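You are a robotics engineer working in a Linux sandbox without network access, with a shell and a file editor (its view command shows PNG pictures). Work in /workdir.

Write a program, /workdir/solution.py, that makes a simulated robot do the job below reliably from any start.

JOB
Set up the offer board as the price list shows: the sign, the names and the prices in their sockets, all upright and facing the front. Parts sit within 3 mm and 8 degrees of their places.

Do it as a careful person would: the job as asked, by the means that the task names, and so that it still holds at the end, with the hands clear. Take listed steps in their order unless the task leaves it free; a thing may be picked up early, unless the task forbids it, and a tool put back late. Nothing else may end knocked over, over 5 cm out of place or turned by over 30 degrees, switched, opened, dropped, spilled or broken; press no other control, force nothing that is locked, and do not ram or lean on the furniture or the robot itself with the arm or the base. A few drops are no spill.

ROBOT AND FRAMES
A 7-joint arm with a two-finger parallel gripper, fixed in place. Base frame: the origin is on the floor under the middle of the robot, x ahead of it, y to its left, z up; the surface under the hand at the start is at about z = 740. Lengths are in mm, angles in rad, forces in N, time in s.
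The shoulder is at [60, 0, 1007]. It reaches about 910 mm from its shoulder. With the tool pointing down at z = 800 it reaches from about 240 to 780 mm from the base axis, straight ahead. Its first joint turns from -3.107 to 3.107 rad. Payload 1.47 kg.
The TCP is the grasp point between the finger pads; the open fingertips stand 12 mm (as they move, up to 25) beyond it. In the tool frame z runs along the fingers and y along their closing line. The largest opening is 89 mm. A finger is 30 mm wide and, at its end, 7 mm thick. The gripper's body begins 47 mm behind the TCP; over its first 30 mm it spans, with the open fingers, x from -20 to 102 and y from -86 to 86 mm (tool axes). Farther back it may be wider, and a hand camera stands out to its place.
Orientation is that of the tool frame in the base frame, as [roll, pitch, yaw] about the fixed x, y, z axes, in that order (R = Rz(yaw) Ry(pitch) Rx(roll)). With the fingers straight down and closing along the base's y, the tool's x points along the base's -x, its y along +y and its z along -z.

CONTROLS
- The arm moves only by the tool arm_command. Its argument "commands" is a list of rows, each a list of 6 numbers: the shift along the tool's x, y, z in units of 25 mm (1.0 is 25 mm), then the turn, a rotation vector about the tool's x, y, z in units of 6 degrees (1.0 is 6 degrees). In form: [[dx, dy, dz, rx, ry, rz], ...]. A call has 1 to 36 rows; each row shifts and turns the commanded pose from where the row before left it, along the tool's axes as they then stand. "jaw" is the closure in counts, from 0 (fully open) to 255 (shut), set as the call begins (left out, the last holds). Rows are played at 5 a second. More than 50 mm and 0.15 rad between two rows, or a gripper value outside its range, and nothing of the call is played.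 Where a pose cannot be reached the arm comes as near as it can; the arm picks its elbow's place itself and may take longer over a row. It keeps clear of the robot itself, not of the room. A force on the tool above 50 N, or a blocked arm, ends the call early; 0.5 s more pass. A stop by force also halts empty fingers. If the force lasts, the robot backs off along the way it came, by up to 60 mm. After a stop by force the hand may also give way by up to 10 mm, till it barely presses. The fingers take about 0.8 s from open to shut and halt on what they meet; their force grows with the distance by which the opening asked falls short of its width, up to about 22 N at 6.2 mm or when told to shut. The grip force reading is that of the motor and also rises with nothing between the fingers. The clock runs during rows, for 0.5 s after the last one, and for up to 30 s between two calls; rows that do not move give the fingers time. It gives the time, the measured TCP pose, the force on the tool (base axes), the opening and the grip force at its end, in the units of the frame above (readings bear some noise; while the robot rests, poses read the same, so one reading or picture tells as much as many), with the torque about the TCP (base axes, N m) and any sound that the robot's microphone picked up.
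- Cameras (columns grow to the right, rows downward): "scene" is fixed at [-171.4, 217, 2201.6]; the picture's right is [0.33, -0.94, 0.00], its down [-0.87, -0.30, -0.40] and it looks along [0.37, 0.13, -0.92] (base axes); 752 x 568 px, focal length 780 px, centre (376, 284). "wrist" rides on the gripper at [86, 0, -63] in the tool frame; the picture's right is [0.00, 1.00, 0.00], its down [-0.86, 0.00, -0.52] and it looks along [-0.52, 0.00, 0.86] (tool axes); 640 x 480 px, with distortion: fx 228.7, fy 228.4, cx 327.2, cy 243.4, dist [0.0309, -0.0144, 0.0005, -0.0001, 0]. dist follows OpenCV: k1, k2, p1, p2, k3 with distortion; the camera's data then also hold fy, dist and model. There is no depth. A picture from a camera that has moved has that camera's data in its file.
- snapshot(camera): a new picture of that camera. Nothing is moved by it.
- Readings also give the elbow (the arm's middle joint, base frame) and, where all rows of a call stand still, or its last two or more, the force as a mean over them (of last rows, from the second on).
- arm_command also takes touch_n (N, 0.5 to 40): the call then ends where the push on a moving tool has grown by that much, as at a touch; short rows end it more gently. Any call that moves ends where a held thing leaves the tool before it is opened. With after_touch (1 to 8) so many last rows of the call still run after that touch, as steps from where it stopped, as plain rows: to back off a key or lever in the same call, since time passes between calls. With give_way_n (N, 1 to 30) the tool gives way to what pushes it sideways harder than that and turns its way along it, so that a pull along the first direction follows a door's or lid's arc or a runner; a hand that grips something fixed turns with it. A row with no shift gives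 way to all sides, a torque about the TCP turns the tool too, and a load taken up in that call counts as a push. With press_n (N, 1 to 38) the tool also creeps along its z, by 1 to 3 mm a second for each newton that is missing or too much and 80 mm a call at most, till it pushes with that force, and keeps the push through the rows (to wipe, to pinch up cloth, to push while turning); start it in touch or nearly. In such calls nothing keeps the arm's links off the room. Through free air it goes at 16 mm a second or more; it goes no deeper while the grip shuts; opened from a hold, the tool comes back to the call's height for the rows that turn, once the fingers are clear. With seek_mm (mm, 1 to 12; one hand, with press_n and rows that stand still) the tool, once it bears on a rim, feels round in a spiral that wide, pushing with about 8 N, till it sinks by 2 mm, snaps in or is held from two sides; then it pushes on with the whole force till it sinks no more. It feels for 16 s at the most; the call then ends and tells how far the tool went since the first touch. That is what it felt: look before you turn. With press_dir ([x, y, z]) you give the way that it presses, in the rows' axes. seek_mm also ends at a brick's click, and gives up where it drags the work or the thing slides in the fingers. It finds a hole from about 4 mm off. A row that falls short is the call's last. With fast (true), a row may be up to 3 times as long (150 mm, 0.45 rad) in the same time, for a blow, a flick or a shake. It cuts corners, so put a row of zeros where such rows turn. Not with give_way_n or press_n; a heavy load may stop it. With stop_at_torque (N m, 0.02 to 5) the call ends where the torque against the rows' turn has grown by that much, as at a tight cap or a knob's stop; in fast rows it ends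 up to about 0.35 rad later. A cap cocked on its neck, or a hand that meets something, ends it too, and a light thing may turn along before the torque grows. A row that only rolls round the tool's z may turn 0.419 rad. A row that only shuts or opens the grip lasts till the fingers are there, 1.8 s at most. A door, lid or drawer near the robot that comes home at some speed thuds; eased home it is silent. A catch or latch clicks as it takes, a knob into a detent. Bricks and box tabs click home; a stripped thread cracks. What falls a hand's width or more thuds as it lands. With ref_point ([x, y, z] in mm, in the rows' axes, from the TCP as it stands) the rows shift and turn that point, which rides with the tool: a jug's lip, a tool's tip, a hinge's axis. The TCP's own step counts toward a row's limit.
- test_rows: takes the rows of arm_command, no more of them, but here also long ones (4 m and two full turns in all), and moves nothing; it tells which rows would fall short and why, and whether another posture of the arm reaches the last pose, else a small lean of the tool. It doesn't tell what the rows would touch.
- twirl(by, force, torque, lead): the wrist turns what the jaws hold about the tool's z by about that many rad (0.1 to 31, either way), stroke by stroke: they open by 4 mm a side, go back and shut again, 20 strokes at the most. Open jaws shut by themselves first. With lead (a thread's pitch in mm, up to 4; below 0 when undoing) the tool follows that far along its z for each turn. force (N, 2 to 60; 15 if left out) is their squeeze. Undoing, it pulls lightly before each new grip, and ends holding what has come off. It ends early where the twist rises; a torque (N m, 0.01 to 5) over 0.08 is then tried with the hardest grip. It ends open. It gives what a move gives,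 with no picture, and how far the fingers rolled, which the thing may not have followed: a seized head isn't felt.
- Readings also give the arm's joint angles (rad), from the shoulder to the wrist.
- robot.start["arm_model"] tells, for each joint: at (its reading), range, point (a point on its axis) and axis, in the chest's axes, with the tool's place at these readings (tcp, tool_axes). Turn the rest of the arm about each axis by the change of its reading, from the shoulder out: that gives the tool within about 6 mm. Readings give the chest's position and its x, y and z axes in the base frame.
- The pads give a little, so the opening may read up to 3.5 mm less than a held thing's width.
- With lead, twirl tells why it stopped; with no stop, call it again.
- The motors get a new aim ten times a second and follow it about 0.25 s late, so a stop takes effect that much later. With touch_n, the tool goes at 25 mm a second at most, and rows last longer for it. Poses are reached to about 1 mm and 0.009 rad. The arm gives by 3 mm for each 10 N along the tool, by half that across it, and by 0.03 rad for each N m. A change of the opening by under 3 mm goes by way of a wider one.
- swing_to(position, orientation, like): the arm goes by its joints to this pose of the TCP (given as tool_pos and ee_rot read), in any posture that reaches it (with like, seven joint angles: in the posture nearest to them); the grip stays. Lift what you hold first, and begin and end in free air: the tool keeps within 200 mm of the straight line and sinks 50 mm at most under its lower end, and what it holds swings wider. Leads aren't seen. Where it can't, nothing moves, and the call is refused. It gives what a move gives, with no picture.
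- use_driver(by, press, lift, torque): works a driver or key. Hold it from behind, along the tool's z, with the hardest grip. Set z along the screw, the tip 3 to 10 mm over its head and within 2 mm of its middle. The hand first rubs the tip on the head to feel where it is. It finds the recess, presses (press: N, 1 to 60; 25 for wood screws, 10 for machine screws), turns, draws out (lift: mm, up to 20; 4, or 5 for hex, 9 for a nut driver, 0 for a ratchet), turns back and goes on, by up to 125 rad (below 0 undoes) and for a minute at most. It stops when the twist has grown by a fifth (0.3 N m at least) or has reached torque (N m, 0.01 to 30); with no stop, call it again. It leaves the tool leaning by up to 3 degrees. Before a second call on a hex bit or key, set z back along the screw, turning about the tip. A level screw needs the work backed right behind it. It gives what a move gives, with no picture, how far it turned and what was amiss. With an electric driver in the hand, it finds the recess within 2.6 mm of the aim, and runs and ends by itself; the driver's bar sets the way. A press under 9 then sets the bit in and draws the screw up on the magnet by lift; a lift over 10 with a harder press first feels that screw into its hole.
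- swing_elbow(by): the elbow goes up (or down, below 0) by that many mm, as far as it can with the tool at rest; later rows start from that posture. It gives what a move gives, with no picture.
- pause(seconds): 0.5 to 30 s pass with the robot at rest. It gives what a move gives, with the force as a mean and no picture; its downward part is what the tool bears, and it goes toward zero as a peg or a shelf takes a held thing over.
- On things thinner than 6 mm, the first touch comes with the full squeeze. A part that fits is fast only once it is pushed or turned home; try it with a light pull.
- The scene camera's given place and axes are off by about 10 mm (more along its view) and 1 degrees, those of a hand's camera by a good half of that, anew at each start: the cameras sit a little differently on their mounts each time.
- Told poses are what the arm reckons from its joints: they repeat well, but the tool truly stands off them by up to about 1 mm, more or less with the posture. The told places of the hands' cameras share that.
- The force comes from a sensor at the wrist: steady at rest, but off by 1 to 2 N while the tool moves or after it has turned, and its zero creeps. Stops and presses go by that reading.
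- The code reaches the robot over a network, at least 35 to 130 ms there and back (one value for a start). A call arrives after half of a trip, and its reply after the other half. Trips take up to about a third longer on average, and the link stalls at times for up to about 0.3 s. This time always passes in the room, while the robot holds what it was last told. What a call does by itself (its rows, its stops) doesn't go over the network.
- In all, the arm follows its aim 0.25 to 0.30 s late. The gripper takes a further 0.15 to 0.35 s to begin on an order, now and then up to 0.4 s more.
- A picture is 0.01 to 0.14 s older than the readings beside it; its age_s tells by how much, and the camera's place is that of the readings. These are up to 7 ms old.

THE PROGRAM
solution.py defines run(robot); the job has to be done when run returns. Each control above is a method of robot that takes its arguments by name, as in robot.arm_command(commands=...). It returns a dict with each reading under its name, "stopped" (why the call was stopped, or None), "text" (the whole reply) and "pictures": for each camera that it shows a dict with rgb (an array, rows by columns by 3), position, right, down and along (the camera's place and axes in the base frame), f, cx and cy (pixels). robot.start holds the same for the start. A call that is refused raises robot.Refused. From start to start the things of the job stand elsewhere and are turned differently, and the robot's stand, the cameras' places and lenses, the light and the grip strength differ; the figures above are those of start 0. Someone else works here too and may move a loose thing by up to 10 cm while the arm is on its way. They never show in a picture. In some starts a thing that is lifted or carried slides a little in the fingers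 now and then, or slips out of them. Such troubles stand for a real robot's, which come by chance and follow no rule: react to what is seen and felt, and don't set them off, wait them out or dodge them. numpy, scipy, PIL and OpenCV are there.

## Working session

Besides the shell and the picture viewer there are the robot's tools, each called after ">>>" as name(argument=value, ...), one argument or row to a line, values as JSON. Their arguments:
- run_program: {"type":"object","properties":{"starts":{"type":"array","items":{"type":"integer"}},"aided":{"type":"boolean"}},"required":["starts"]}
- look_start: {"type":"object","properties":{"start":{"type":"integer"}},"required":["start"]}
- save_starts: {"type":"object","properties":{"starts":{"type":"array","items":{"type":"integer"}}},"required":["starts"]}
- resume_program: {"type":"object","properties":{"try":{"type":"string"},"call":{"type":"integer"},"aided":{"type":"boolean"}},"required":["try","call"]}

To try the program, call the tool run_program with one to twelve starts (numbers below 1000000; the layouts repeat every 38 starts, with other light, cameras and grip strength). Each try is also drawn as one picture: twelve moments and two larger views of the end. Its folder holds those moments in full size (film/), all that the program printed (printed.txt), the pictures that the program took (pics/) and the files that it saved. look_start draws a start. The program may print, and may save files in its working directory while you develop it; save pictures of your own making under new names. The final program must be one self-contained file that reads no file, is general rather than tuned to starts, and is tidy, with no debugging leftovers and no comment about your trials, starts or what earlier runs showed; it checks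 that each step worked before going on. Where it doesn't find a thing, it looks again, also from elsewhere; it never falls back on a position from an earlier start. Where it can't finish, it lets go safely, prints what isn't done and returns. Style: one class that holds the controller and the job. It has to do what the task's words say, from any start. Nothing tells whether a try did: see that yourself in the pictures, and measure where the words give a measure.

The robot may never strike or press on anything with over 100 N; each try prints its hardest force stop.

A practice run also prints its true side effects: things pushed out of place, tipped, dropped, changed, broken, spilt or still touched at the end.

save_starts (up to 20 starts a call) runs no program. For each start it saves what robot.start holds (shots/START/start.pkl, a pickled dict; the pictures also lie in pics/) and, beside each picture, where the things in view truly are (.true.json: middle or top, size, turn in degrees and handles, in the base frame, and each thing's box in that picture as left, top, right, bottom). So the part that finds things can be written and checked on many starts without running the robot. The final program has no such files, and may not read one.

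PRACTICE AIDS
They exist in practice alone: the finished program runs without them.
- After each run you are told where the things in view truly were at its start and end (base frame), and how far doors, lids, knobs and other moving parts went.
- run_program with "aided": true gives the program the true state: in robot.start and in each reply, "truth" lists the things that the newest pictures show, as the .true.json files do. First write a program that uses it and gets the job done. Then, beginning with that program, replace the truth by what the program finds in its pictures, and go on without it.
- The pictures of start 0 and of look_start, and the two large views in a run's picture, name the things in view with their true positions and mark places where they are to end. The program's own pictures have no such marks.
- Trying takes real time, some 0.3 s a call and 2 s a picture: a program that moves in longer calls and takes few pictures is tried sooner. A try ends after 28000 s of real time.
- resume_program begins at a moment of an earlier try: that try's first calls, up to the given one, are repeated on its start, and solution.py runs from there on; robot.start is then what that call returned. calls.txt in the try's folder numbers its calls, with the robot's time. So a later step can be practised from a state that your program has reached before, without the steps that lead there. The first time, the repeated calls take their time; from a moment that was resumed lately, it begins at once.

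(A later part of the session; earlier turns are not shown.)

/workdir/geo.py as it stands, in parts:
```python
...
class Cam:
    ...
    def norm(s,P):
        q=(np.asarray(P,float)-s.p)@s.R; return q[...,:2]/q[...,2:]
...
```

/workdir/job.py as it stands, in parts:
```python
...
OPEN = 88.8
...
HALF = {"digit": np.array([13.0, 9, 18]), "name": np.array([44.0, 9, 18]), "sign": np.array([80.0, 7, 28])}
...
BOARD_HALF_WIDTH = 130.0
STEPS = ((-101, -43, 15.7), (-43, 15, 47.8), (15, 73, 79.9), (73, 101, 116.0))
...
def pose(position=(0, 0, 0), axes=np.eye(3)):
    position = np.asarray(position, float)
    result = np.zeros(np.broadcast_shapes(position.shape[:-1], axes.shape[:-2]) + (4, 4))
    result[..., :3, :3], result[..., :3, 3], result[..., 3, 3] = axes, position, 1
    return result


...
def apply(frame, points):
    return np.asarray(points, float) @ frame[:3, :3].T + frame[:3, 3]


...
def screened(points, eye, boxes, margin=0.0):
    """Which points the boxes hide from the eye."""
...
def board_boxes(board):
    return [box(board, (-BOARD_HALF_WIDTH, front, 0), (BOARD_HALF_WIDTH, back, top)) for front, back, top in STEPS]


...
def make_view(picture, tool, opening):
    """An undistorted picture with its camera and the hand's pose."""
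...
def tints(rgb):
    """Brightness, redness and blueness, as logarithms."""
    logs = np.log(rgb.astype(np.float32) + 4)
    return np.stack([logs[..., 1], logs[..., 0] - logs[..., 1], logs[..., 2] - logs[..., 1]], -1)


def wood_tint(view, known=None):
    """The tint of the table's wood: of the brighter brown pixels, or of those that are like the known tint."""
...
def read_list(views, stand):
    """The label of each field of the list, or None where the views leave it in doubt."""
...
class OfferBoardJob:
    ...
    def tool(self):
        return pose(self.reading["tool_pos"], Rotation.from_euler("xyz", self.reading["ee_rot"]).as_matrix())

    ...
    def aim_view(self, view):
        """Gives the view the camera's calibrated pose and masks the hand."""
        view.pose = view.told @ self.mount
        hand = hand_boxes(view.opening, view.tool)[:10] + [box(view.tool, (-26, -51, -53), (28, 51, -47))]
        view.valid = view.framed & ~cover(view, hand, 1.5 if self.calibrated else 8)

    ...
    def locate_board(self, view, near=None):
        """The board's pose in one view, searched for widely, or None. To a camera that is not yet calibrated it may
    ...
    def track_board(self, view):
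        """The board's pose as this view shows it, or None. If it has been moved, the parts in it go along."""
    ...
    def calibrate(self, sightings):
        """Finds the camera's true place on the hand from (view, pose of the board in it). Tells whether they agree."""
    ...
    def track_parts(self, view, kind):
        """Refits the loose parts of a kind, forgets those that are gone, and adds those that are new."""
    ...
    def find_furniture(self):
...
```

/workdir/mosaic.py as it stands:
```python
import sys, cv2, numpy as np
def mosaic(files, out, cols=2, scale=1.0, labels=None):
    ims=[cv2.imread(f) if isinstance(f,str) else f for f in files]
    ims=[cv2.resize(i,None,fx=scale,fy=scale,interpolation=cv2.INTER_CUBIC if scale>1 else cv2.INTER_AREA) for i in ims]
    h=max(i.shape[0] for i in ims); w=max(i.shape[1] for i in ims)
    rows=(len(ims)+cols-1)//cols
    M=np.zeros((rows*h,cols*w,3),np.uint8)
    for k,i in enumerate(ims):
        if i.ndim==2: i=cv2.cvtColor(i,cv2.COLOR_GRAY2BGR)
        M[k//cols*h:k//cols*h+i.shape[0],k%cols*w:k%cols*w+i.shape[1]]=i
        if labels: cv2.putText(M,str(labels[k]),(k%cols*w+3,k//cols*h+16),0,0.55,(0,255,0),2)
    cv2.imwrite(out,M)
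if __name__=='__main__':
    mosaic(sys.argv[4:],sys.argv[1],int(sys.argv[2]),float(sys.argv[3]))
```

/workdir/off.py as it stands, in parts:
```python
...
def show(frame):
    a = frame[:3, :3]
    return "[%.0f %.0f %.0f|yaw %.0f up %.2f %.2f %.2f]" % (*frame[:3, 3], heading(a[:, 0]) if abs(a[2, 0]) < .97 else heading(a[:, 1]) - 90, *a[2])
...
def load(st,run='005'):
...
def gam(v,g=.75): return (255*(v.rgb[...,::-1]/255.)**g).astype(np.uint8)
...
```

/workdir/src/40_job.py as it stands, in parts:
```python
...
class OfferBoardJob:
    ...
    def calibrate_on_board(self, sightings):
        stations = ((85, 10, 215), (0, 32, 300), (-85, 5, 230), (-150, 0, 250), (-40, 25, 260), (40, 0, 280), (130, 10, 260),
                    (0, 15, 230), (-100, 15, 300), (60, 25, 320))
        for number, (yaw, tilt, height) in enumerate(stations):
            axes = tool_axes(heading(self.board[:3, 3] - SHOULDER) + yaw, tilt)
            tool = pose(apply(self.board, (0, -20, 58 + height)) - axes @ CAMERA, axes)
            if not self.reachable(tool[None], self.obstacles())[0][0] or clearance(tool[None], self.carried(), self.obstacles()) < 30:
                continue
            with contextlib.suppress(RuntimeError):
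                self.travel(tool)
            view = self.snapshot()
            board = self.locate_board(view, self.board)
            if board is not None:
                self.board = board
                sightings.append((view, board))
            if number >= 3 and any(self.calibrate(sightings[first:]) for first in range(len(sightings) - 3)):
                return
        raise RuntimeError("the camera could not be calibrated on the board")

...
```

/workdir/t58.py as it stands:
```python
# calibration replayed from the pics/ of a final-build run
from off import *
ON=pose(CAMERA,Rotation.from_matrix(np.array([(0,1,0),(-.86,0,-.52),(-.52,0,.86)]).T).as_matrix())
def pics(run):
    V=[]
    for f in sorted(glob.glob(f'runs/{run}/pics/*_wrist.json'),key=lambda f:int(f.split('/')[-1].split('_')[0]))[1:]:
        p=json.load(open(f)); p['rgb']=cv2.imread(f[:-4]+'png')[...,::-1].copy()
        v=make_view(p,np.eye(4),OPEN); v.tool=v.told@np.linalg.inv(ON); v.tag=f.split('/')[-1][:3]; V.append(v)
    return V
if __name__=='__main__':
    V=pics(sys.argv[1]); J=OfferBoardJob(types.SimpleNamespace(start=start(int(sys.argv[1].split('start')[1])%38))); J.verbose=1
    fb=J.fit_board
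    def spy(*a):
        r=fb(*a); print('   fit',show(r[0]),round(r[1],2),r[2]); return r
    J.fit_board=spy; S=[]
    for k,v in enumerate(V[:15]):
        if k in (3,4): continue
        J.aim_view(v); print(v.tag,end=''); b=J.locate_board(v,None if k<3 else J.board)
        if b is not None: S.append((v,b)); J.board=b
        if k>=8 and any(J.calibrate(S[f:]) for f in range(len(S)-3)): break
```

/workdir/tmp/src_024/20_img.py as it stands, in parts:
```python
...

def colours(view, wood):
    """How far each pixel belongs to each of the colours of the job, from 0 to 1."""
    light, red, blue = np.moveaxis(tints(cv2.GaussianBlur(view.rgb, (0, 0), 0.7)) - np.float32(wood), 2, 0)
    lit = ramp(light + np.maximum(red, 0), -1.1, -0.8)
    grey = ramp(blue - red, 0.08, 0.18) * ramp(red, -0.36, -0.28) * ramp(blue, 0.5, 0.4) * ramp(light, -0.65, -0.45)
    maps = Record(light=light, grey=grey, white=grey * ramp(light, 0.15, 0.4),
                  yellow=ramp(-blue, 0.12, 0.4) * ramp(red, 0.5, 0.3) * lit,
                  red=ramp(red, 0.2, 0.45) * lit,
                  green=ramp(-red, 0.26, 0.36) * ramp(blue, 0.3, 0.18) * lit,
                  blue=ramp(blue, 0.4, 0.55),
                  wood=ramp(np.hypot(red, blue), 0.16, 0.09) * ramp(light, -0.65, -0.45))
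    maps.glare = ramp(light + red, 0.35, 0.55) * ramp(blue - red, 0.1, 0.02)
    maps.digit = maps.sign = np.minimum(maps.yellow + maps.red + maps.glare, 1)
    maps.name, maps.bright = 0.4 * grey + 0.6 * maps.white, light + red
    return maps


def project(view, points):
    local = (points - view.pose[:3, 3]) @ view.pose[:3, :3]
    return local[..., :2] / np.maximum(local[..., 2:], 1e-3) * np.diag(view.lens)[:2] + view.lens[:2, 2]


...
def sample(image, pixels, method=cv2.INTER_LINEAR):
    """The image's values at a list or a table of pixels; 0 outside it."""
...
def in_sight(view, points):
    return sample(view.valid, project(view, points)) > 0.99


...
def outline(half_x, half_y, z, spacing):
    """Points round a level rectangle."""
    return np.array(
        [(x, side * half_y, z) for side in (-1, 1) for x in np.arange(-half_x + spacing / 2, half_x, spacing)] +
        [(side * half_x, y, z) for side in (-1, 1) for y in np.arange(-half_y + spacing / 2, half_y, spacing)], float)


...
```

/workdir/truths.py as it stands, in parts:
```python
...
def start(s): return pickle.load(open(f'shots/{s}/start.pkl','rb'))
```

```bash
cd /workdir && cat > t61.py <<'EOF'
from t58 import *
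run=sys.argv[1]
V=pics(run)[:40]; J=OfferBoardJob(types.SimpleNamespace(start=start(int(run.split('start')[1])%38))); J.verbose=1
S=[]
for k,v in enumerate(V[:15]):
    if k in (3,4): continue
    J.aim_view(v); b=J.locate_board(v,None if k<3 else J.board); print(v.tag, b if b is None else show(b), 'wood', wood_tint(v))
    if b is not None:
        S.append((v,b)); J.board=b
        if k<3: J.wood=wood_tint(v)
    if k>=8 and any(J.calibrate(S[f:]) for f in range(len(S)-3)): break
print('wood',J.wood,'table',J.table_z)
J.views=V[:5]; J.find_furniture()
print([ (show(t.pose),t.half) for t in J.trays])
for v in J.views:
    print(v.tag, wood_tint(v,J.wood))
    if v.tool[2,0]<.75:
        for kind in ('sign','name','digit'): J.track_parts(v,kind)
pickle.dump({k:v for k,v in vars(J).items() if k not in('robot',)},open('tmp/j840.pkl','wb'))
ims=[gam(v,1) for v in V[:12]]
cv2.imwrite('tmp/a.png',cv2.resize(np.vstack([np.hstack(ims[i:i+4]) for i in range(0,12,4)]),None,fx=.7,fy=.7,interpolation=cv2.INTER_AREA))
EOF
python t61.py 040_start840868; cat src/26_furn.py
```

```text
003 None wood [ 4.68  0.18 -0.18]
006 [594 10 744|yaw -179 up -0.01 -0.00 1.00] wood [ 4.56  0.17 -0.16]
009 [594 3 743|yaw -179 up -0.02 0.00 1.00] wood [ 4.46  0.17 -0.16]
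018 [589 16 742|yaw -179 up -0.01 -0.01 1.00] wood [ 4.48  0.17 -0.14]
022 [593 7 743|yaw -179 up -0.01 -0.00 1.00] wood [ 4.5   0.15 -0.12]
025 [582 1 741|yaw -179 up 0.00 0.01 1.00] wood [ 4.55  0.18 -0.15]
029 [577 8 741|yaw -179 up 0.01 -0.00 1.00] wood [ 4.52  0.18 -0.16]
calibrate 6 0.14 [ -2.41   3.09   2.69 -12.3   -1.6   -4.62]
wood [ 4.46  0.17 -0.16] table 740.3461981403862
furniture ['[711 393 743|yaw -88 up 0.00 -0.00 1.00]', '[1331 24 740|yaw 0 up 0.00 0.00 1.00]'] 0
[]
003 [ 4.26  0.17 -0.16]
006 [ 4.3   0.17 -0.16]
009 [ 4.22  0.17 -0.16]
  new digit None [445 -344 758|yaw 159 up 0.00 0.00 1.00] 1.78 568
  new digit None [486 -345 758|yaw -87 up 0.00 -0.00 1.00] 1.75 564
  new digit None [355 -225 758|yaw -112 up 0.00 -0.00 1.00] 1.65 553
  new digit None [421 -285 758|yaw -94 up 0.00 -0.00 1.00] 1.7 551
  new digit None [367 -177 758|yaw 130 up 0.00 0.00 1.00] 1.71 543
011 [ 4.16  0.17 -0.16]
013 [ 4.23  0.17 -0.16]


def table_layers(views, maps_of, hiders):
    """A function that sums, over the views, whether a point is in sight and the values of some maps there."""
    images = [np.dstack([np.ones(view.valid.shape), *maps_of(view)]).astype(np.float32)
              * (view.valid & ~cover(view, hiders, 4))[..., None] for view in views]
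    return lambda points: sum(sample(image, project(view, points)) for view, image in zip(views, images))


def mean_of(group, channel):
    """A map's mean under a group of points, drawn to 0 where few of them are in sight."""
    return group[..., channel] / (group[..., 0] + 0.15)


def find_level(layers, groups, score, middle, reach, yaw_range):
    """A coarse and a fine sweep. Gives the score and the pose."""
    _, x, y, yaw = sweep(layers, groups, score, middle, reach, 10, range(0, yaw_range, 6))
    best, x, y, yaw = sweep(layers, groups, score, (x, y, middle[2]), 20, 2.5, yaw + np.arange(-8, 8.1, 1))
    return best, level_pose(x, y, middle[2], yaw)


def find_tray(views, colour, middle, hiders):
    half_x, half_y = TRAYS[colour]
    layers = table_layers(views, lambda view: [getattr(view.maps, colour), view.maps.wood], hiders)
    groups = [np.concatenate([outline(half_x + way * gap, half_y + way * gap, 8, 30) for gap in (3, 14)]) for way in (-1, 1)]
    score, frame = find_level(layers, groups, lambda inner, outer: mean_of(inner, 1) - mean_of(outer, 1)
                              + (mean_of(outer, 2) - mean_of(inner, 2)) / 2, middle, 550, 180)
    return Record(pose=frame, half=(half_x, half_y)) if score > 0.55 else None


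def find_basket(views, middle, hiders):
    half_x, half_y, height = BASKET
    layers = table_layers(views, lambda view: [np.maximum(view.maps.red, view.maps.blue), view.maps.grey, view.maps.wood], hiders)
    groups = [grid(np.linspace(-100, 100, 5), np.linspace(-160, 160, 7), [height]),
              outline(half_x - 5, half_y - 5, height, 30), outline(half_x + 25, half_y + 25, height, 30)]
    score, frame = find_level(layers, groups, lambda inner, rim, outer: mean_of(inner, 1) + mean_of(rim, 2) - mean_of(rim, 3)
                              + (mean_of(outer, 3) - mean_of(outer, 2)) / 2, middle, 750, 180)
    if score < 0.7:
        return None
    layers = table_layers(views, lambda view: [np.clip(view.maps.light, -0.5, 0.6) * view.maps.grey + view.maps.grey / 2], hiders)
    groups = [outline(half_x + gap, half_y + gap, height, 15) for gap in (-2, -10, 6)]
    _, x, y, yaw = sweep(layers, groups, lambda rim, inner, outer: 2 * mean_of(rim, 1) - mean_of(inner, 1) - mean_of(outer, 1),
                         frame[:3, 3], 30, 2, heading(frame[:3, 0]) + np.arange(-8, 8.1, 1))
    return level_pose(x, y, middle[2], yaw)


SHEET = pose(3.5 * Z, turn(X, 90 - SHEET_LEAN))


def sheet_edges(view, stand):
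    """The edges of the list's pale fields on their dark ground, and the ground's own."""
    rows = []
    for x, y, half_x, half_y, sign in [(x, 132.7, half, 82.1, -1) for x, _, half, _ in FIELDS[:4]] + [(0, 154.2, 190, 108.2, 1)]:
        for point in outline(half_x, half_y, 0, 20):
            outward = np.sign(point) * (abs(point) == (half_x, half_y, 1))
            rows.append([*(point + (x, y, 0)), *np.cross(Z, outward), *outward, sign])
    rows = np.array(rows)
    keep = in_sight(view, apply(stand @ SHEET, rows[:, :3])) & ((rows[:, 7] == 0) | (rows[:, 1] > 60))
    return placed_edges(stand @ SHEET, rows[:, :3], rows[:, 3:6], rows[:, 6:9], rows[:, 9], keep)


def find_list(views, middle, hiders):
    """The pose of the foot of the price list, or None. Its print is yellow and red, with pale and dark round it."""
    layers = table_layers(views, lambda view: [view.maps.yellow, view.maps.red, ramp(view.maps.light, -0.8, -0.25)], hiders)
    rows = [y for _, y, _, _ in FIELDS[::4]]
    tiles = [x + dx for x, _, _, _ in FIELDS[1:4] for dx in (-10, 10)]
    groups = [np.r_[grid(tiles, rows, [0]), grid(range(-100, 101, 50), [238], [0])],
              np.r_[grid(range(-160, -20, 30), rows, [0]), grid(range(-180, 181, 60), (15, 280), [0])],
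              np.r_[grid((-4, 55, 68, 183), rows, [0]), grid((-170, -140, 140, 170), [238], [0])]]

    def score(printed, pale, dark):
        coloured = sum(mean_of(group, 1) + mean_of(group, 2) for group in (pale, dark))
        return 2 * np.sqrt(mean_of(printed, 1) * mean_of(printed, 2)) + mean_of(pale, 3) - mean_of(dark, 3) - coloured

    best, stand = find_level(layers, [apply(SHEET, group) for group in groups], score, middle, 750, 360)
    if best < 1.25:
        return None
    return fit_pose(stand, views, [shade(view) for view in views], sheet_edges, (10, 10, 3, 0.01, 0.005, 0.05), (4, 3, 2, 1.5))[0]


def read_list(views, stand):
    """The label of each field of the list, or None where the views leave it in doubt."""
    labels = []
    for (x, y, half_x, half_y), socket in zip(FIELDS, SOCKETS):
        kind = socket[0]
        votes = sum(read_face(view, stand @ SHEET @ pose((x, y, 0)), half_x, half_y, kind, "list") for view in views)
        second, best = np.sort(votes)[-2:]
        labels.append(LABELS[kind][votes.argmax()] if best > 0.5 and best - second > 0.3 else None)
    return labels
```

View /workdir/tmp/a.png

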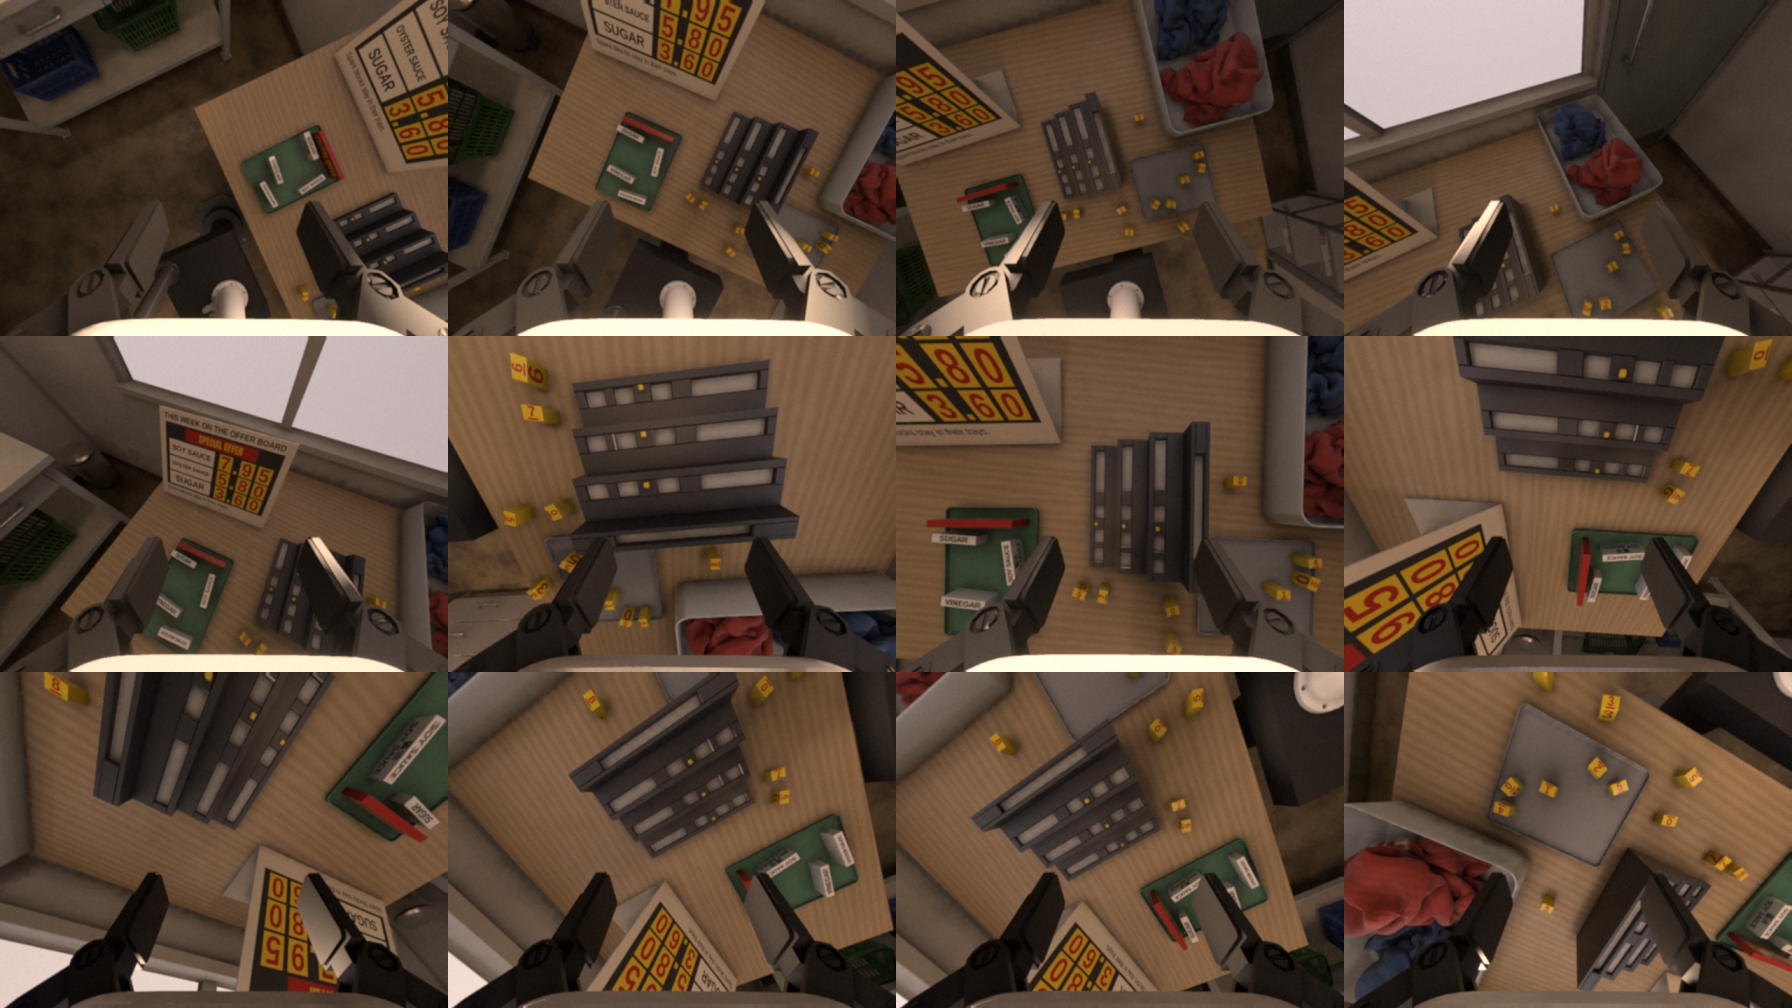

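```bash
cd /workdir && cat src/10_geo.py | sed -n 60,146p; cat src/22_board.py; grep -n "wood_tint\|self.wood" src/*.py; ls runs | sed 's/_start.*//' | uniq -c | tail -22
```

```text
def levelled(frame):
    """The frame turned the least way that stands one of its axes upright."""
    axis = abs(frame[2, :3]).argmax()
    up = frame[:3, axis] * np.sign(frame[2, axis])
    return pose(frame[:3, 3], turn(unit(np.cross(up, Z)), np.degrees(np.arccos(min(up[2], 1)))) @ frame[:3, :3])


def unit(vectors):
    return vectors / (np.linalg.norm(vectors, axis=-1, keepdims=True) + 1e-9)


def ramp(values, low, high):
    return np.clip((values - low) / (high - low), 0, 1)


def grid(*axes):
    return np.stack(np.meshgrid(*axes, indexing="ij"), -1).reshape(-1, len(axes)).astype(float)


def box(frame, low, high):
    """A box as (pose of its middle, half sizes), from two corners in the given frame."""
    low, high = np.array(low, float), np.array(high, float)
    return frame @ pose((low + high) / 2), abs(high - low) / 2


def box_distance(points, frame, half):
    outside = abs((points - frame[:3, 3]) @ frame[:3, :3]) - half
    return np.linalg.norm(np.maximum(outside, 0), axis=-1) + np.minimum(outside.max(-1), 0)


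def box_gaps(frames, halves, others, other_halves):
    """The gap between each box and each of the others, as seen along their faces' normals; below 0 they overlap."""
    axes = np.swapaxes(frames[..., None, :3, :3], -1, -2) @ others[:, :3, :3]
    way = others[:, :3, 3] - frames[..., None, :3, 3]
    own = abs(way[..., None, :] @ frames[..., None, :3, :3])[..., 0, :] - (abs(axes) @ other_halves[..., None])[..., 0]
    theirs = abs(way[..., None, :] @ others[:, :3, :3])[..., 0, :] - (halves[:, None, None] @ abs(axes))[..., 0, :]
    return np.maximum((own - halves[:, None]).max(-1), (theirs - other_halves).max(-1))


def clearance(tools, carried, obstacles):
    """For each pose of the tool, the least gap between the boxes that it carries and the obstacles."""
    middle = tools[:, :3, 3].mean(0)
    reach = np.linalg.norm(tools[:, :3, 3] - middle, axis=1).max() + 230
    near = [(frame, half) for frame, half in obstacles if box_distance(middle, frame, half) < reach]
    if not near:
        return np.full(len(tools), 50.0)
    frames, halves = map(np.array, zip(*carried))
    return box_gaps(tools[:, None] @ frames, halves, *map(np.array, zip(*near))).min((1, 2))


def screened(points, eye, boxes, margin=0.0):
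    """Which points the boxes hide from the eye."""
    hidden = np.zeros(len(points), bool)
    for frame, half in boxes:
        start = (points - frame[:3, 3]) @ frame[:3, :3]
        way = (eye - points) @ frame[:3, :3] + 1e-9
        first, second = (-half - margin - start) / way, (half + margin - start) / way
        enter, leave = np.minimum(first, second).max(1), np.maximum(first, second).min(1)
        hidden |= (enter < leave) & (leave > 0) & (enter < 1)
    return hidden


def board_boxes(board):
    return [box(board, (-BOARD_HALF_WIDTH, front, 0), (BOARD_HALF_WIDTH, back, top)) for front, back, top in STEPS]


def peg_boxes(board):
    return [(board @ pose(peg), np.full(3, 3.5)) for peg in PEGS]


def fingertip(opening):
    """How far the fingertips stand beyond the TCP: the fingers swing on links 55 mm long."""
    return np.sqrt(55.0 ** 2 - (opening / 2 - 9) ** 2) - 30


def hand_boxes(opening, tool=np.eye(4)):
    """The fingers (first six), then their links, the gripper's body and the camera."""
    tip, inner = fingertip(opening), opening / 2
    finger = (((-15, 0, -13), (15, 7, 0)), ((-15, 0, -38), (15, 13, -13)), ((-15, 0, -52), (15, 19, -38)),
              ((-12, 0, -62), (12, 34, -50)), ((-7, 0, -92), (7, 51 - opening / 9, -60)))
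    boxes = [box(tool, (low[0], side * (inner + low[1]), tip + low[2]), (high[0], side * (inner + high[1]), tip + high[2]))
             for low, high in finger for side in (-1, 1)]
    body = (((-26, -51, -90), (28, 51, -47)), ((-38, -49, -150), (38, 49, -90)), ((-40, -55, -185), (40, 40, -150)),
            ((-56, -18, -126), (-26, 18, -80)), ((38, -6, -130), (85, 6, -85)), ((70, -16, -108), (112, 16, -64)))
    return boxes + [box(tool, low, high) for low, high in body]


# ---------------------------------------------------------------- how the things look

def board_edge_table():
    """Rows of (point, direction, way outward, role, socket or -1, height of its step)."""
    rows = []
    for index, (kind, x, y, top, depth) in enumerate(SOCKETS):
        half = HALF[kind] + PLAY
        for axis, side in itertools.product((0, 1), (-1, 1)):
            outward, along = side * np.eye(3)[axis], np.eye(3)[1 - axis]
            for place in np.linspace(-1, 1, int(half[1 - axis] / 5) + 2) * (half[1 - axis] - 4):
                for role, z in ((0, top - depth), (1, top - CHAMFER)):
                    rows.append([*((x, y, z) + outward * half[axis] + along * place), *along, *outward, role, index, top])
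    for front, back, top in STEPS:
        for side, y in itertools.product((-1, 1), np.arange(front + 6, back - 4, 6)):
            rows.append([side * BOARD_HALF_WIDTH, y, top, *Y, *(side * X), 2, -1, top])
            rows.append([side * BOARD_HALF_WIDTH, y, 0, *Y, *(side * X), 3, -1, 0])
    for side, (_, _, top), x in [(-1, STEPS[0], x) for x in range(-120, 121, 10)] + [(1, STEPS[3], x) for x in range(-120, 121, 10)]:
        rows.append([x, side * STEPS[3][1], top, *X, *(side * Y), 2, -1, top])
        rows.append([x, side * STEPS[3][1], 0, *X, *(side * Y), 3, -1, 0])
    return np.array(rows)


BOARD_EDGES = board_edge_table()


def board_edges(view, board, hiders):
    """The edges of the pale socket floors, as the socket walls cut them off, and the board's outline."""
    points, along, outward = BOARD_EDGES[:, :3], BOARD_EDGES[:, 3:6], BOARD_EDGES[:, 6:9]
    role, socket, top = BOARD_EDGES[:, 9], BOARD_EDGES[:, 10].astype(int), BOARD_EDGES[:, 11]
    eye = view.pose[:3, 3]
    way = apply(np.linalg.inv(board), eye) - points
    keep = np.where((role == 0) | (role == 2), -1, 1) * np.sum(way * outward, 1) > 2
    middles = np.array([(x, y, rim - depth) for _, x, y, rim, depth in SOCKETS])[socket]
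    halves = np.array([HALF[s[0]][:2] + PLAY for s in SOCKETS])[socket]
    other = points + way * ((np.where(role == 0, top, middles[:, 2]) - points[:, 2]) / way[:, 2])[:, None]
    keep &= (role > 1) | (abs(other - middles)[:, :2] < halves).all(1)
    above = apply(board, points + way * ((top + 4 - points[:, 2]) / way[:, 2])[:, None])
    keep &= (role == 3) | ~screened(above, eye, board_boxes(board), 2)
    world = apply(board, points)
    keep &= in_sight(view, world) & ~screened(world, eye, hiders, 3)
    return placed_edges(board, points, along, outward, np.where(role < 2, -1, 1), keep)


def board_pattern(filled):
    """Points that are pale, dark and just off the board, with the given sockets filled."""
    pale, dark = [], []
    for index, (kind, x, y, top, depth) in enumerate(SOCKETS):
        z = top - depth + 2 * HALF[kind][2] if index in filled else top - 4
        pale += [(x + dx, y, z) for dx in np.linspace(-1, 1, int(HALF[kind][0] / 9) + 1) * (HALF[kind][0] - 9)]
    for front, _, top in STEPS[:3]:
        dark += [(x, front + 20, top) for x in (-125, -22, -8, 30, 46, 84, 124)]
        dark += [(x, front + dy, top) for x in range(-120, 121, 40) for dy in (3, 38)]
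    dark += [(x, 87, STEPS[3][2]) for x in (-120, -105, -90, 90, 105, 120)]
    off = [(side * (BOARD_HALF_WIDTH + 8), (front + back) / 2, top) for front, back, top in STEPS for side in (-1, 1)]
    off += [(x, side * 109, STEPS[3 if side > 0 else 0][2]) for x in range(-120, 121, 40) for side in (-1, 1)]
    return [np.array(group, float) for group in (pale, dark, off)]


def board_score(pale, dark, off):
    """Each holds the share in sight and the sums of brightness and of its square."""
    means = [g[..., 1] / (g[..., 0] + 1e-3) for g in (pale, dark, off)]
    spread = sum(g[..., 2] / (g[..., 0] + 1e-3) - m ** 2 for g, m in zip((pale, dark), means))
    contrast = np.minimum(means[0] - means[1], 0.8) + 0.5 * np.minimum(means[2] - means[1], 0.6)
    return contrast / np.sqrt(abs(spread) + 0.05) * ramp(np.minimum(pale[..., 0], dark[..., 0]), 0.3, 0.9)
src/20_img.py:23:def wood_tint(view, known=None):
src/40_job.py:11:        self.mount, self.calibrated, self.wood = np.eye(4), False, None
src/40_job.py:261:        view.maps = colours(view, wood_tint(view, self.wood))
src/40_job.py:608:            view.maps = colours(view, wood_tint(view, self.wood))
src/40_job.py:624:                self.board, self.wood = board, wood_tint(view)
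      8 009
      1 010
      1 011
      1 012
      6 013
      4 014
      6 015
     10 016
     10 017
     10 018
     10 019
     10 020
      8 021
      1 022
      1 023
     10 024
      6 025
     10 026
     10 027
     10 028
     10 039
     10 040
```

```bash
cd /workdir && cat > t62.py <<'EOF'
# ring-based wood tint against the old estimate, on the survey pictures of all runs
from t58 import *
from multiprocessing import Pool
def first_pics(run,n):
    V=[]
    for f in sorted(glob.glob(f'runs/{run}/pics/*_wrist.json'),key=lambda f:int(f.split('/')[-1].split('_')[0]))[1:n+1]:
        p=json.load(open(f)); p['rgb']=cv2.imread(f[:-4]+'png')[...,::-1].copy()
        v=make_view(p,np.eye(4),OPEN); v.tool=v.told@np.linalg.inv(ON); v.tag=f.split('/')[-1][:3]; V.append(v)
    return V
def old(view):
    pixels = tints(cv2.blur(view.rgb, (3, 3))[::4, ::4]).reshape(-1, 3)
    light, red, blue = pixels.T
    brown = pixels[(abs(red - 0.08) < 0.16) & (abs(blue + 0.22) < 0.18) & (red - blue > 0.08) & (light > 3.8)]
    return np.median(brown[brown[:, 0] >= np.median(brown[:, 0])], 0)
def one(run):
    cv2.setNumThreads(1)
    V=first_pics(run,5)
    if len(V)<5: return None
    J=OfferBoardJob(types.SimpleNamespace(start=start(int(run.split('start')[1])%38))); S=[]
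    for v in V: J.aim_view(v)
    for k,v in enumerate(V[:3]):
        b=J.locate_board(v)
        if b is not None: S.append((k,b))
    if not S: return None
    return run,S,old(V[S[-1][0]])
if __name__=='__main__':
    import os
    runs=[r for r in sorted(os.listdir('runs')) if r[:3] in ('016','020','021','024','025','026','027','028','039','040')]
    print(len(runs),os.cpu_count())
    with Pool(os.cpu_count()) as p: R=[r for r in p.map(one,runs) if r]
    pickle.dump(R,open('tmp/boards.pkl','wb')); print(len(R))
EOF
time OMP_NUM_THREADS=1 OPENBLAS_NUM_THREADS=1 python t62.py
```

```text
94 2
94
real	1m21.762s
user	2m31.917s
sys	0m4.967s
```

```bash
cd /workdir && cat > e_.py <<'EOF'
p='src/20_img.py'; s=open(p).read()
a=s.index('def wood_tint('); b=s.index('def colours(')
s=s[:a]+'''def table_tint(sightings):
    """The tint of the table's wood: the commonest hue round the board, from (view, pose of the board in it)."""
    ring = np.concatenate([outline(BOARD_HALF_WIDTH + gap, STEPS[3][1] + gap, 0, 20) for gap in range(25, 106, 20)])
    pixels = []
    for view, board in sightings:
        points = apply(board, ring)
        points = points[in_sight(view, points) & ~screened(points, view.pose[:3, 3], board_boxes(board), 10)]
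        pixels.append(tints(sample(cv2.blur(view.rgb, (3, 3)), project(view, points))))
    pixels = np.concatenate(pixels)
    alike = np.linalg.norm(pixels[:, None, 1:] - pixels[:, 1:], axis=2) < 0.07
    wood = pixels[alike[alike.sum(1).argmax()]]
    return np.median(wood[wood[:, 0] >= np.median(wood[:, 0])], 0)


def wood_tint(view, known):
    """The known tint of the wood, as bright as the wood is in this view."""
    light, red, blue = tints(cv2.blur(view.rgb, (3, 3))[::4, ::4]).reshape(-1, 3).T
    alike = light[(np.hypot(red - known[1], blue - known[2]) < 0.06) & (abs(light - known[0]) < 0.5)]
    return np.r_[np.percentile(alike, 65), known[1:]] if len(alike) > 800 else known


'''+s[b:]
open(p,'w').write(s)
p='src/40_job.py'; s=open(p).read()
a='''                self.board, self.wood = board, wood_tint(view)
        if not sightings:
            raise RuntimeError("the offer board was not found")
'''
b='''                self.board = board
        if not sightings:
            raise RuntimeError("the offer board was not found")
        self.wood = table_tint(sightings)
'''
assert s.count(a)==1
open(p,'w').write(s.replace(a,b))
EOF
python e_.py; cat > t63.py <<'EOF'
from t62 import *
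R=pickle.load(open('tmp/boards.pkl','rb')); out=[]
for run,S,o in R:
    V=first_pics(run,3); J=OfferBoardJob(types.SimpleNamespace(start={}))
    for v in V: J.aim_view(v)
    n=table_tint([(V[k],b) for k,b in S]); single=np.array([table_tint([(V[k],b)]) for k,b in S])
    out.append((run,o,n,np.ptp(single,axis=0),len(S)))
out.sort(key=lambda r:-np.hypot(*(r[1]-r[2])[1:]))
for r in out[:12]: print(*r)
D=np.array([r[2]-r[1] for r in out[3:]]); print('diff mean',D.mean(0),'sd',D.std(0),'max',abs(D).max(0))
N=np.array([r[2] for r in out]); print('range',N.min(0),N.max(0),N.mean(0),N.std(0))
print('single spread',np.array([r[3] for r in out]).max(0))
for k in range(3):
    o=np.argsort(N[:,k]); print(k,[(out[i][0],N[i].round(2).tolist()) for i in list(o[:2])+list(o[-2:])])
EOF
python t63.py
```

```text
040_start840868 [ 4.46  0.17 -0.16] [ 4.42  0.28 -0.31] [0.08 0.   0.  ] 2
020_start39 [ 4.54  0.08 -0.2 ] [ 4.54  0.09 -0.27] [0.04 0.01 0.08] 2
024_start61 [ 4.96  0.08 -0.2 ] [ 5.02  0.06 -0.16] [0.01 0.   0.  ] 2
039_start2098 [ 4.85  0.01 -0.12] [ 4.85  0.   -0.08] [0.02 0.01 0.02] 2
039_start2154 [ 4.66 -0.04 -0.15] [ 4.73 -0.05 -0.12] [0.1  0.   0.01] 2
040_start111801 [ 4.6   0.13 -0.25] [ 4.54  0.15 -0.28] [0. 0. 0.] 1
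026_start126 [ 4.52  0.12 -0.17] [ 4.62  0.13 -0.2 ] [0.06 0.02 0.05] 2
016_start4 [ 4.67  0.1  -0.19] [ 4.71  0.09 -0.16] [0.06 0.   0.  ] 2
040_start674371 [ 4.8   0.08 -0.24] [ 4.81  0.07 -0.22] [0.06 0.   0.  ] 2
025_start88 [ 4.45  0.07 -0.19] [ 4.61  0.07 -0.21] [0.17 0.   0.02] 2
016_start12 [ 4.65  0.11 -0.17] [ 4.77  0.11 -0.19] [0.1  0.   0.05] 2
039_start2037 [ 4.71  0.16 -0.28] [ 4.79  0.15 -0.26] [0. 0. 0.] 2
diff mean [ 0.02 -0.   -0.  ] sd [0.05 0.   0.01] max [0.15 0.01 0.04]
range [ 4.16 -0.05 -0.31] [ 5.02  0.28 -0.08] [ 4.7   0.08 -0.2 ] [0.16 0.04 0.04]
single spread [0.27 0.02 0.08]
0 [('040_start300963', [4.159999847412109, 0.05999999865889549, -0.23999999463558197]), ('028_start187303', [4.340000152587891, 0.10999999940395355, -0.2199999988079071]), ('039_start2150', [5.019999980926514, 0.05000000074505806, -0.20999999344348907]), ('024_start61', [5.019999980926514, 0.05999999865889549, -0.1599999964237213])]
1 [('039_start2154', [4.730000019073486, -0.05000000074505806, -0.11999999731779099]), ('016_start2', [4.670000076293945, -0.0, -0.15000000596046448]), ('039_start2037', [4.789999961853027, 0.15000000596046448, -0.25999999046325684]), ('040_start840868', [4.420000076293945, 0.2800000011920929, -0.3100000023841858])]
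2 [('040_start840868', [4.420000076293945, 0.2800000011920929, -0.3100000023841858]), ('040_start111801', [4.539999961853027, 0.15000000596046448, -0.2800000011920929]), ('039_start2154', [4.730000019073486, -0.05000000074505806, -0.11999999731779099]), ('039_start2098', [4.849999904632568, 0.0, -0.07999999821186066])]
```

```bash
cd /workdir && cat > e_.py <<'EOF'
p='src/20_img.py'; s=open(p).read()
a=s.index('def table_tint('); b=s.index('def wood_tint(')
s=s[:a]+'''def table_tint(sightings):
    """The tint of the wood, from (view, pose of the board in it): that of the brighter pixels among all those
    that are like the commonest hue round the board."""
    ring = np.concatenate([outline(BOARD_HALF_WIDTH + gap, STEPS[3][1] + gap, 0, 20) for gap in range(25, 106, 20)])
    around, everywhere = [], []
    for view, board in sightings:
        image, points = tints(cv2.blur(view.rgb, (3, 3))), apply(board, ring)
        points = points[in_sight(view, points) & ~screened(points, view.pose[:3, 3], board_boxes(board), 10)]
        around.append(sample(image, project(view, points)))
        everywhere.append(image[view.valid][::16])
    around, everywhere = np.concatenate(around), np.concatenate(everywhere)
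    alike = np.linalg.norm(around[:, None, 1:] - around[:, 1:], axis=2) < 0.07
    light, *hue = np.median(around[alike[alike.sum(1).argmax()]], 0)
    wood = everywhere[(np.linalg.norm(everywhere[:, 1:] - hue, axis=1) < 0.12) & (everywhere[:, 0] > light - 0.6)]
    return np.median(wood[wood[:, 0] >= np.median(wood[:, 0])], 0)


'''+s[b:]
open(p,'w').write(s)
EOF
python e_.py; python t63.py | cut -c1-200 | head -16
cat > t64.py <<'EOF'
# light and cast of the wrist picture of the saved starts
from off import *
import os
rows=[]
for d in sorted(os.listdir('shots'),key=int):
    f=glob.glob(f'shots/{d}/pics/*wrist.png')
    if not f: continue
    rgb=cv2.imread(f[0])[...,::-1]; im=tints(cv2.blur(rgb,(3,3)))[40:330:6,120:520:6].reshape(-1,3)
    im=im[im[:,0]>np.percentile(im[:,0],40)]
    al=np.linalg.norm(im[:,None,1:]-im[:,1:],axis=2)<.05
    w=np.median(im[al[al.sum(1).argmax()]],0)
    g=rgb[...,1].astype(np.float32); noise=np.median(abs(g-cv2.blur(g,(3,3)))[40:330,120:520])
    edge=np.percentile(np.hypot(cv2.Sobel(g,-1,1,0),cv2.Sobel(g,-1,0,1)),99.8)/np.percentile(g,99)
    rows.append((int(d),*w,noise/np.exp(w[0])*100,edge))
A=np.array(rows); print(len(A),A.mean(0),A.std(0))
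for k,n in enumerate(['light','red','blue','noise','edge'],1):
    o=np.argsort(A[:,k]); print(n,[(int(A[i,0]),round(A[i,k],2).item()) for i in o[:5]],[(int(A[i,0]),round(A[i,k],2).item()) for i in o[-5:]])
EOF
python t64.py
```

```text
040_start840868 [ 4.46  0.17 -0.16] [ 4.42  0.29 -0.32] [0.11 0.   0.01] 2
039_start2154 [ 4.66 -0.04 -0.15] [ 4.76 -0.06 -0.11] [0.14 0.   0.  ] 2
039_start2098 [ 4.85  0.01 -0.12] [ 4.85  0.   -0.09] [0.02 0.02 0.03] 2
024_start61 [ 4.96  0.08 -0.2 ] [ 5.    0.07 -0.18] [0.02 0.   0.01] 2
040_start111801 [ 4.6   0.13 -0.25] [ 4.58  0.14 -0.26] [0. 0. 0.] 1
016_start4 [ 4.67  0.1  -0.19] [ 4.73  0.09 -0.17] [0.09 0.   0.01] 2
026_start136 [ 4.56  0.04 -0.16] [ 4.6   0.04 -0.15] [0.03 0.   0.01] 2
020_start43 [ 4.41  0.12 -0.18] [ 4.41  0.12 -0.2 ] [0. 0. 0.] 1
025_start88 [ 4.45  0.07 -0.19] [ 4.54  0.07 -0.2 ] [0.14 0.   0.03] 2
021_start53 [ 4.75  0.1  -0.23] [ 4.78  0.09 -0.22] [0.01 0.   0.  ] 2
016_start8 [ 4.7   0.09 -0.19] [ 4.67  0.09 -0.18] [0.09 0.01 0.01] 2
025_start86 [ 4.74  0.08 -0.23] [ 4.73  0.08 -0.22] [0.09 0.   0.01] 2
diff mean [ 0.02 -0.    0.  ] sd [0.05 0.   0.01] max [0.13 0.01 0.02]
range [ 4.16 -0.06 -0.32] [ 5.01  0.29 -0.09] [ 4.7   0.08 -0.19] [0.15 0.04 0.03]
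single spread [0.26 0.02 0.05]
0 [('040_start300963', [4.159999847412109, 0.05000000074505806, -0.23000000417232513]), ('028_start187303', [4.369999885559082, 0.10999999940395355, -0.20999999344348907]), ('021_start49', [5.01000022
238 [5740.46    4.6     0.09   -0.22    0.91    2.03] [61199.73     0.13     0.03     0.04     0.31     0.42]
light [(2091, 4.03), (20, 4.23), (2108, 4.25), (2052, 4.28), (2129, 4.28)] [(2067, 4.84), (2189, 4.84), (2138, 4.86), (2150, 4.92), (2027, 4.96)]
red [(20, -0.06), (2154, -0.05), (2, 0.0), (2098, 0.0), (22, 0.01)] [(2067, 0.16), (2196, 0.17), (2037, 0.17), (2109, 0.17), (2081, 0.17)]
blue [(2037, -0.3), (2083, -0.29), (2196, -0.29), (2086, -0.29), (2028, -0.29)] [(2069, -0.13), (2097, -0.12), (2045, -0.12), (2098, -0.11), (20, 0.02)]
noise [(21, 0.38), (2004, 0.39), (2113, 0.4), (2067, 0.44), (2176, 0.44)] [(2109, 1.62), (2029, 1.63), (2155, 1.7), (2088, 1.77), (2129, 2.01)]
edge [(8, 1.0), (2179, 1.09), (2129, 1.19), (2092, 1.24), (2094, 1.25)] [(2076, 2.95), (15, 3.05), (2084, 3.1), (2134, 3.18), (2079, 3.2)]
```

```bash
cd /workdir && cat > t61.py <<'EOF'
from t58 import *
from t62 import first_pics
def survey(run,gain=(1,1,1),n=14,verbose=0,gamma=1):
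    V=first_pics(run,n); J=OfferBoardJob(types.SimpleNamespace(start=start(int(run.split('start')[1])%38))); J.verbose=verbose
    for v in V: v.rgb=(255*(v.rgb/255.)**gamma*np.array(gain)).clip(0,255).round().astype(np.uint8)
    S=[]; high=[v for v in V[:9] if v.tool[2,3]>1170]
    for k,v in enumerate(V):
        if k>=3 and k<len(high): continue
        if k==len(high): J.wood=table_tint(S)
        J.aim_view(v); b=J.locate_board(v,None if k<3 else J.board)
        if b is not None: S.append((v,b)); J.board=b
        if k>=len(high)+3 and any(J.calibrate(S[f:]) for f in range(len(S)-3)): break
    J.views=high; J.find_furniture()
    L=None if J.stand is None else read_list(J.views,J.stand)
    for v in J.views:
        if v.tool[2,0]<.75:
            for kind in ('sign','name','digit'): J.track_parts(v,kind)
    a=len(J.parts)
    for v in V[len(high):]:
        J.aim_view(v); v.maps=colours(v,wood_tint(v,J.wood)); v.board=J.track_board(v)
        for kind in ('sign','name','digit'): J.track_parts(v,kind)
    print(run,gain,gamma,'wood',J.wood,'cal',J.calibrated,'stand',J.stand is not None and J.stand[:2,3].round(),'basket',J.basket is not None and J.basket[:2,3].round(),'trays',len(J.trays),'list',L and sum(l is not None for l in L),
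          'parts',a,[sum(p.kind==k for p in J.parts) for k in HALF],'read',sorted(p.label[:3] for p in J.parts if p.label),flush=True)
    return J
if __name__=='__main__':
    survey(sys.argv[1],verbose=1)
EOF
python t61.py 040_start840868 | cut -c1-250
```

```text
calibrate 6 0.14 [ -2.41   3.09   2.69 -12.3   -1.6   -4.62]
furniture ['[711 393 743|yaw -88 up 0.00 -0.00 1.00]', '[773 -408 740|yaw 90 up 0.00 0.00 1.00]'] 2
  new sign None [542 325 772|yaw -88 up 0.00 0.00 1.00] 1.54 585
  new name None [329 289 762|yaw -83 up 0.00 0.00 1.00] 1.6 538
  new name None [464 263 762|yaw 10 up 0.00 -0.00 1.00] 1.36 577
  new name None [380 351 762|yaw -94 up 0.00 -0.00 1.00] 1.55 532
  new digit None [301 -72 758|yaw -109 up 0.00 0.00 1.00] 1.76 728
  new digit None [173 887 758|yaw 103 up -0.00 -0.00 1.00] 0.91 688
  new sign None [542 328 772|yaw -89 up -0.00 0.00 1.00] 1.48 518
  new name None [380 350 762|yaw -94 up -0.00 -0.00 1.00] 1.5 544
  new digit None [644 -193 758|yaw 90 up -0.00 -0.00 1.00] 1.76 670
  new digit None [402 74 758|yaw -13 up -0.00 0.00 1.00] 1.46 541
  new digit None [406 121 758|yaw 67 up -0.00 0.00 1.00] 1.51 531
  new digit None [271 -247 758|yaw 111 up -0.00 0.00 1.00] 1.6 589
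  new digit None [445 -342 762|yaw 159 up 0.00 0.00 1.00] 1.85 563
  new digit None [486 -343 762|yaw -87 up 0.00 -0.00 1.00] 1.81 559
  new digit None [644 -194 758|yaw 88 up -0.00 -0.00 1.00] 1.55 534
  new digit None [379 -68 758|yaw -76 up -0.00 -0.00 1.00] 1.52 539
  new digit None [356 -224 762|yaw -112 up 0.00 -0.00 1.00] 1.69 549
  new digit None [422 -284 762|yaw -95 up 0.00 -0.00 1.00] 1.74 547
  new digit None [368 -176 762|yaw 131 up 0.00 0.00 1.00] 1.76 538
  board 0.99 316 [ 0.01 -0.02 -0.07 -0.13  0.09  0.01]
  board 0.96 327 [-0.14 -0.13  0.04 -0.12  0.03 -0.02]
  board 0.97 273 [ 0.2   0.09 -0.17 -0.12  0.02  0.06]
  board 0.97 234 [-0.12 -0.03 -0.26 -0.16 -0.02 -0.08]
  new name SUGAR [506 374 762|yaw -92 up -0.00 0.00 1.00] 1.58 458
  board 0.95 345 [ 0.32  0.14 -0.37 -0.13  0.05  0.05]
  board 0.94 344 [-0.31 -0.05 -0.15 -0.12  0.06 -0.03]
  board 0.98 134 [ 0.23 -0.53  0.59 -0.19  0.03  0.07]
  board 1.0 69 [-0.1   0.34 -0.73  0.05 -0.03  0.01]
  new sign None [541 325 772|yaw -88 up -0.00 -0.00 1.00] 1.55 324
  board 0.98 338 [ 0.14  0.26  0.06 -0.07  0.    0.04]
040_start840868 (1, 1, 1) 1 wood [ 4.42  0.29 -0.32] cal True stand [711. 393.] basket [ 773. -408.] trays 2 list 12 parts 16 [12, 4, 1] read ['0', '0', '1', '2', '3', '4', '5', '5', '6', '7', '8', 'OYS', 'SOY', 'SUG', 'VIN']
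```

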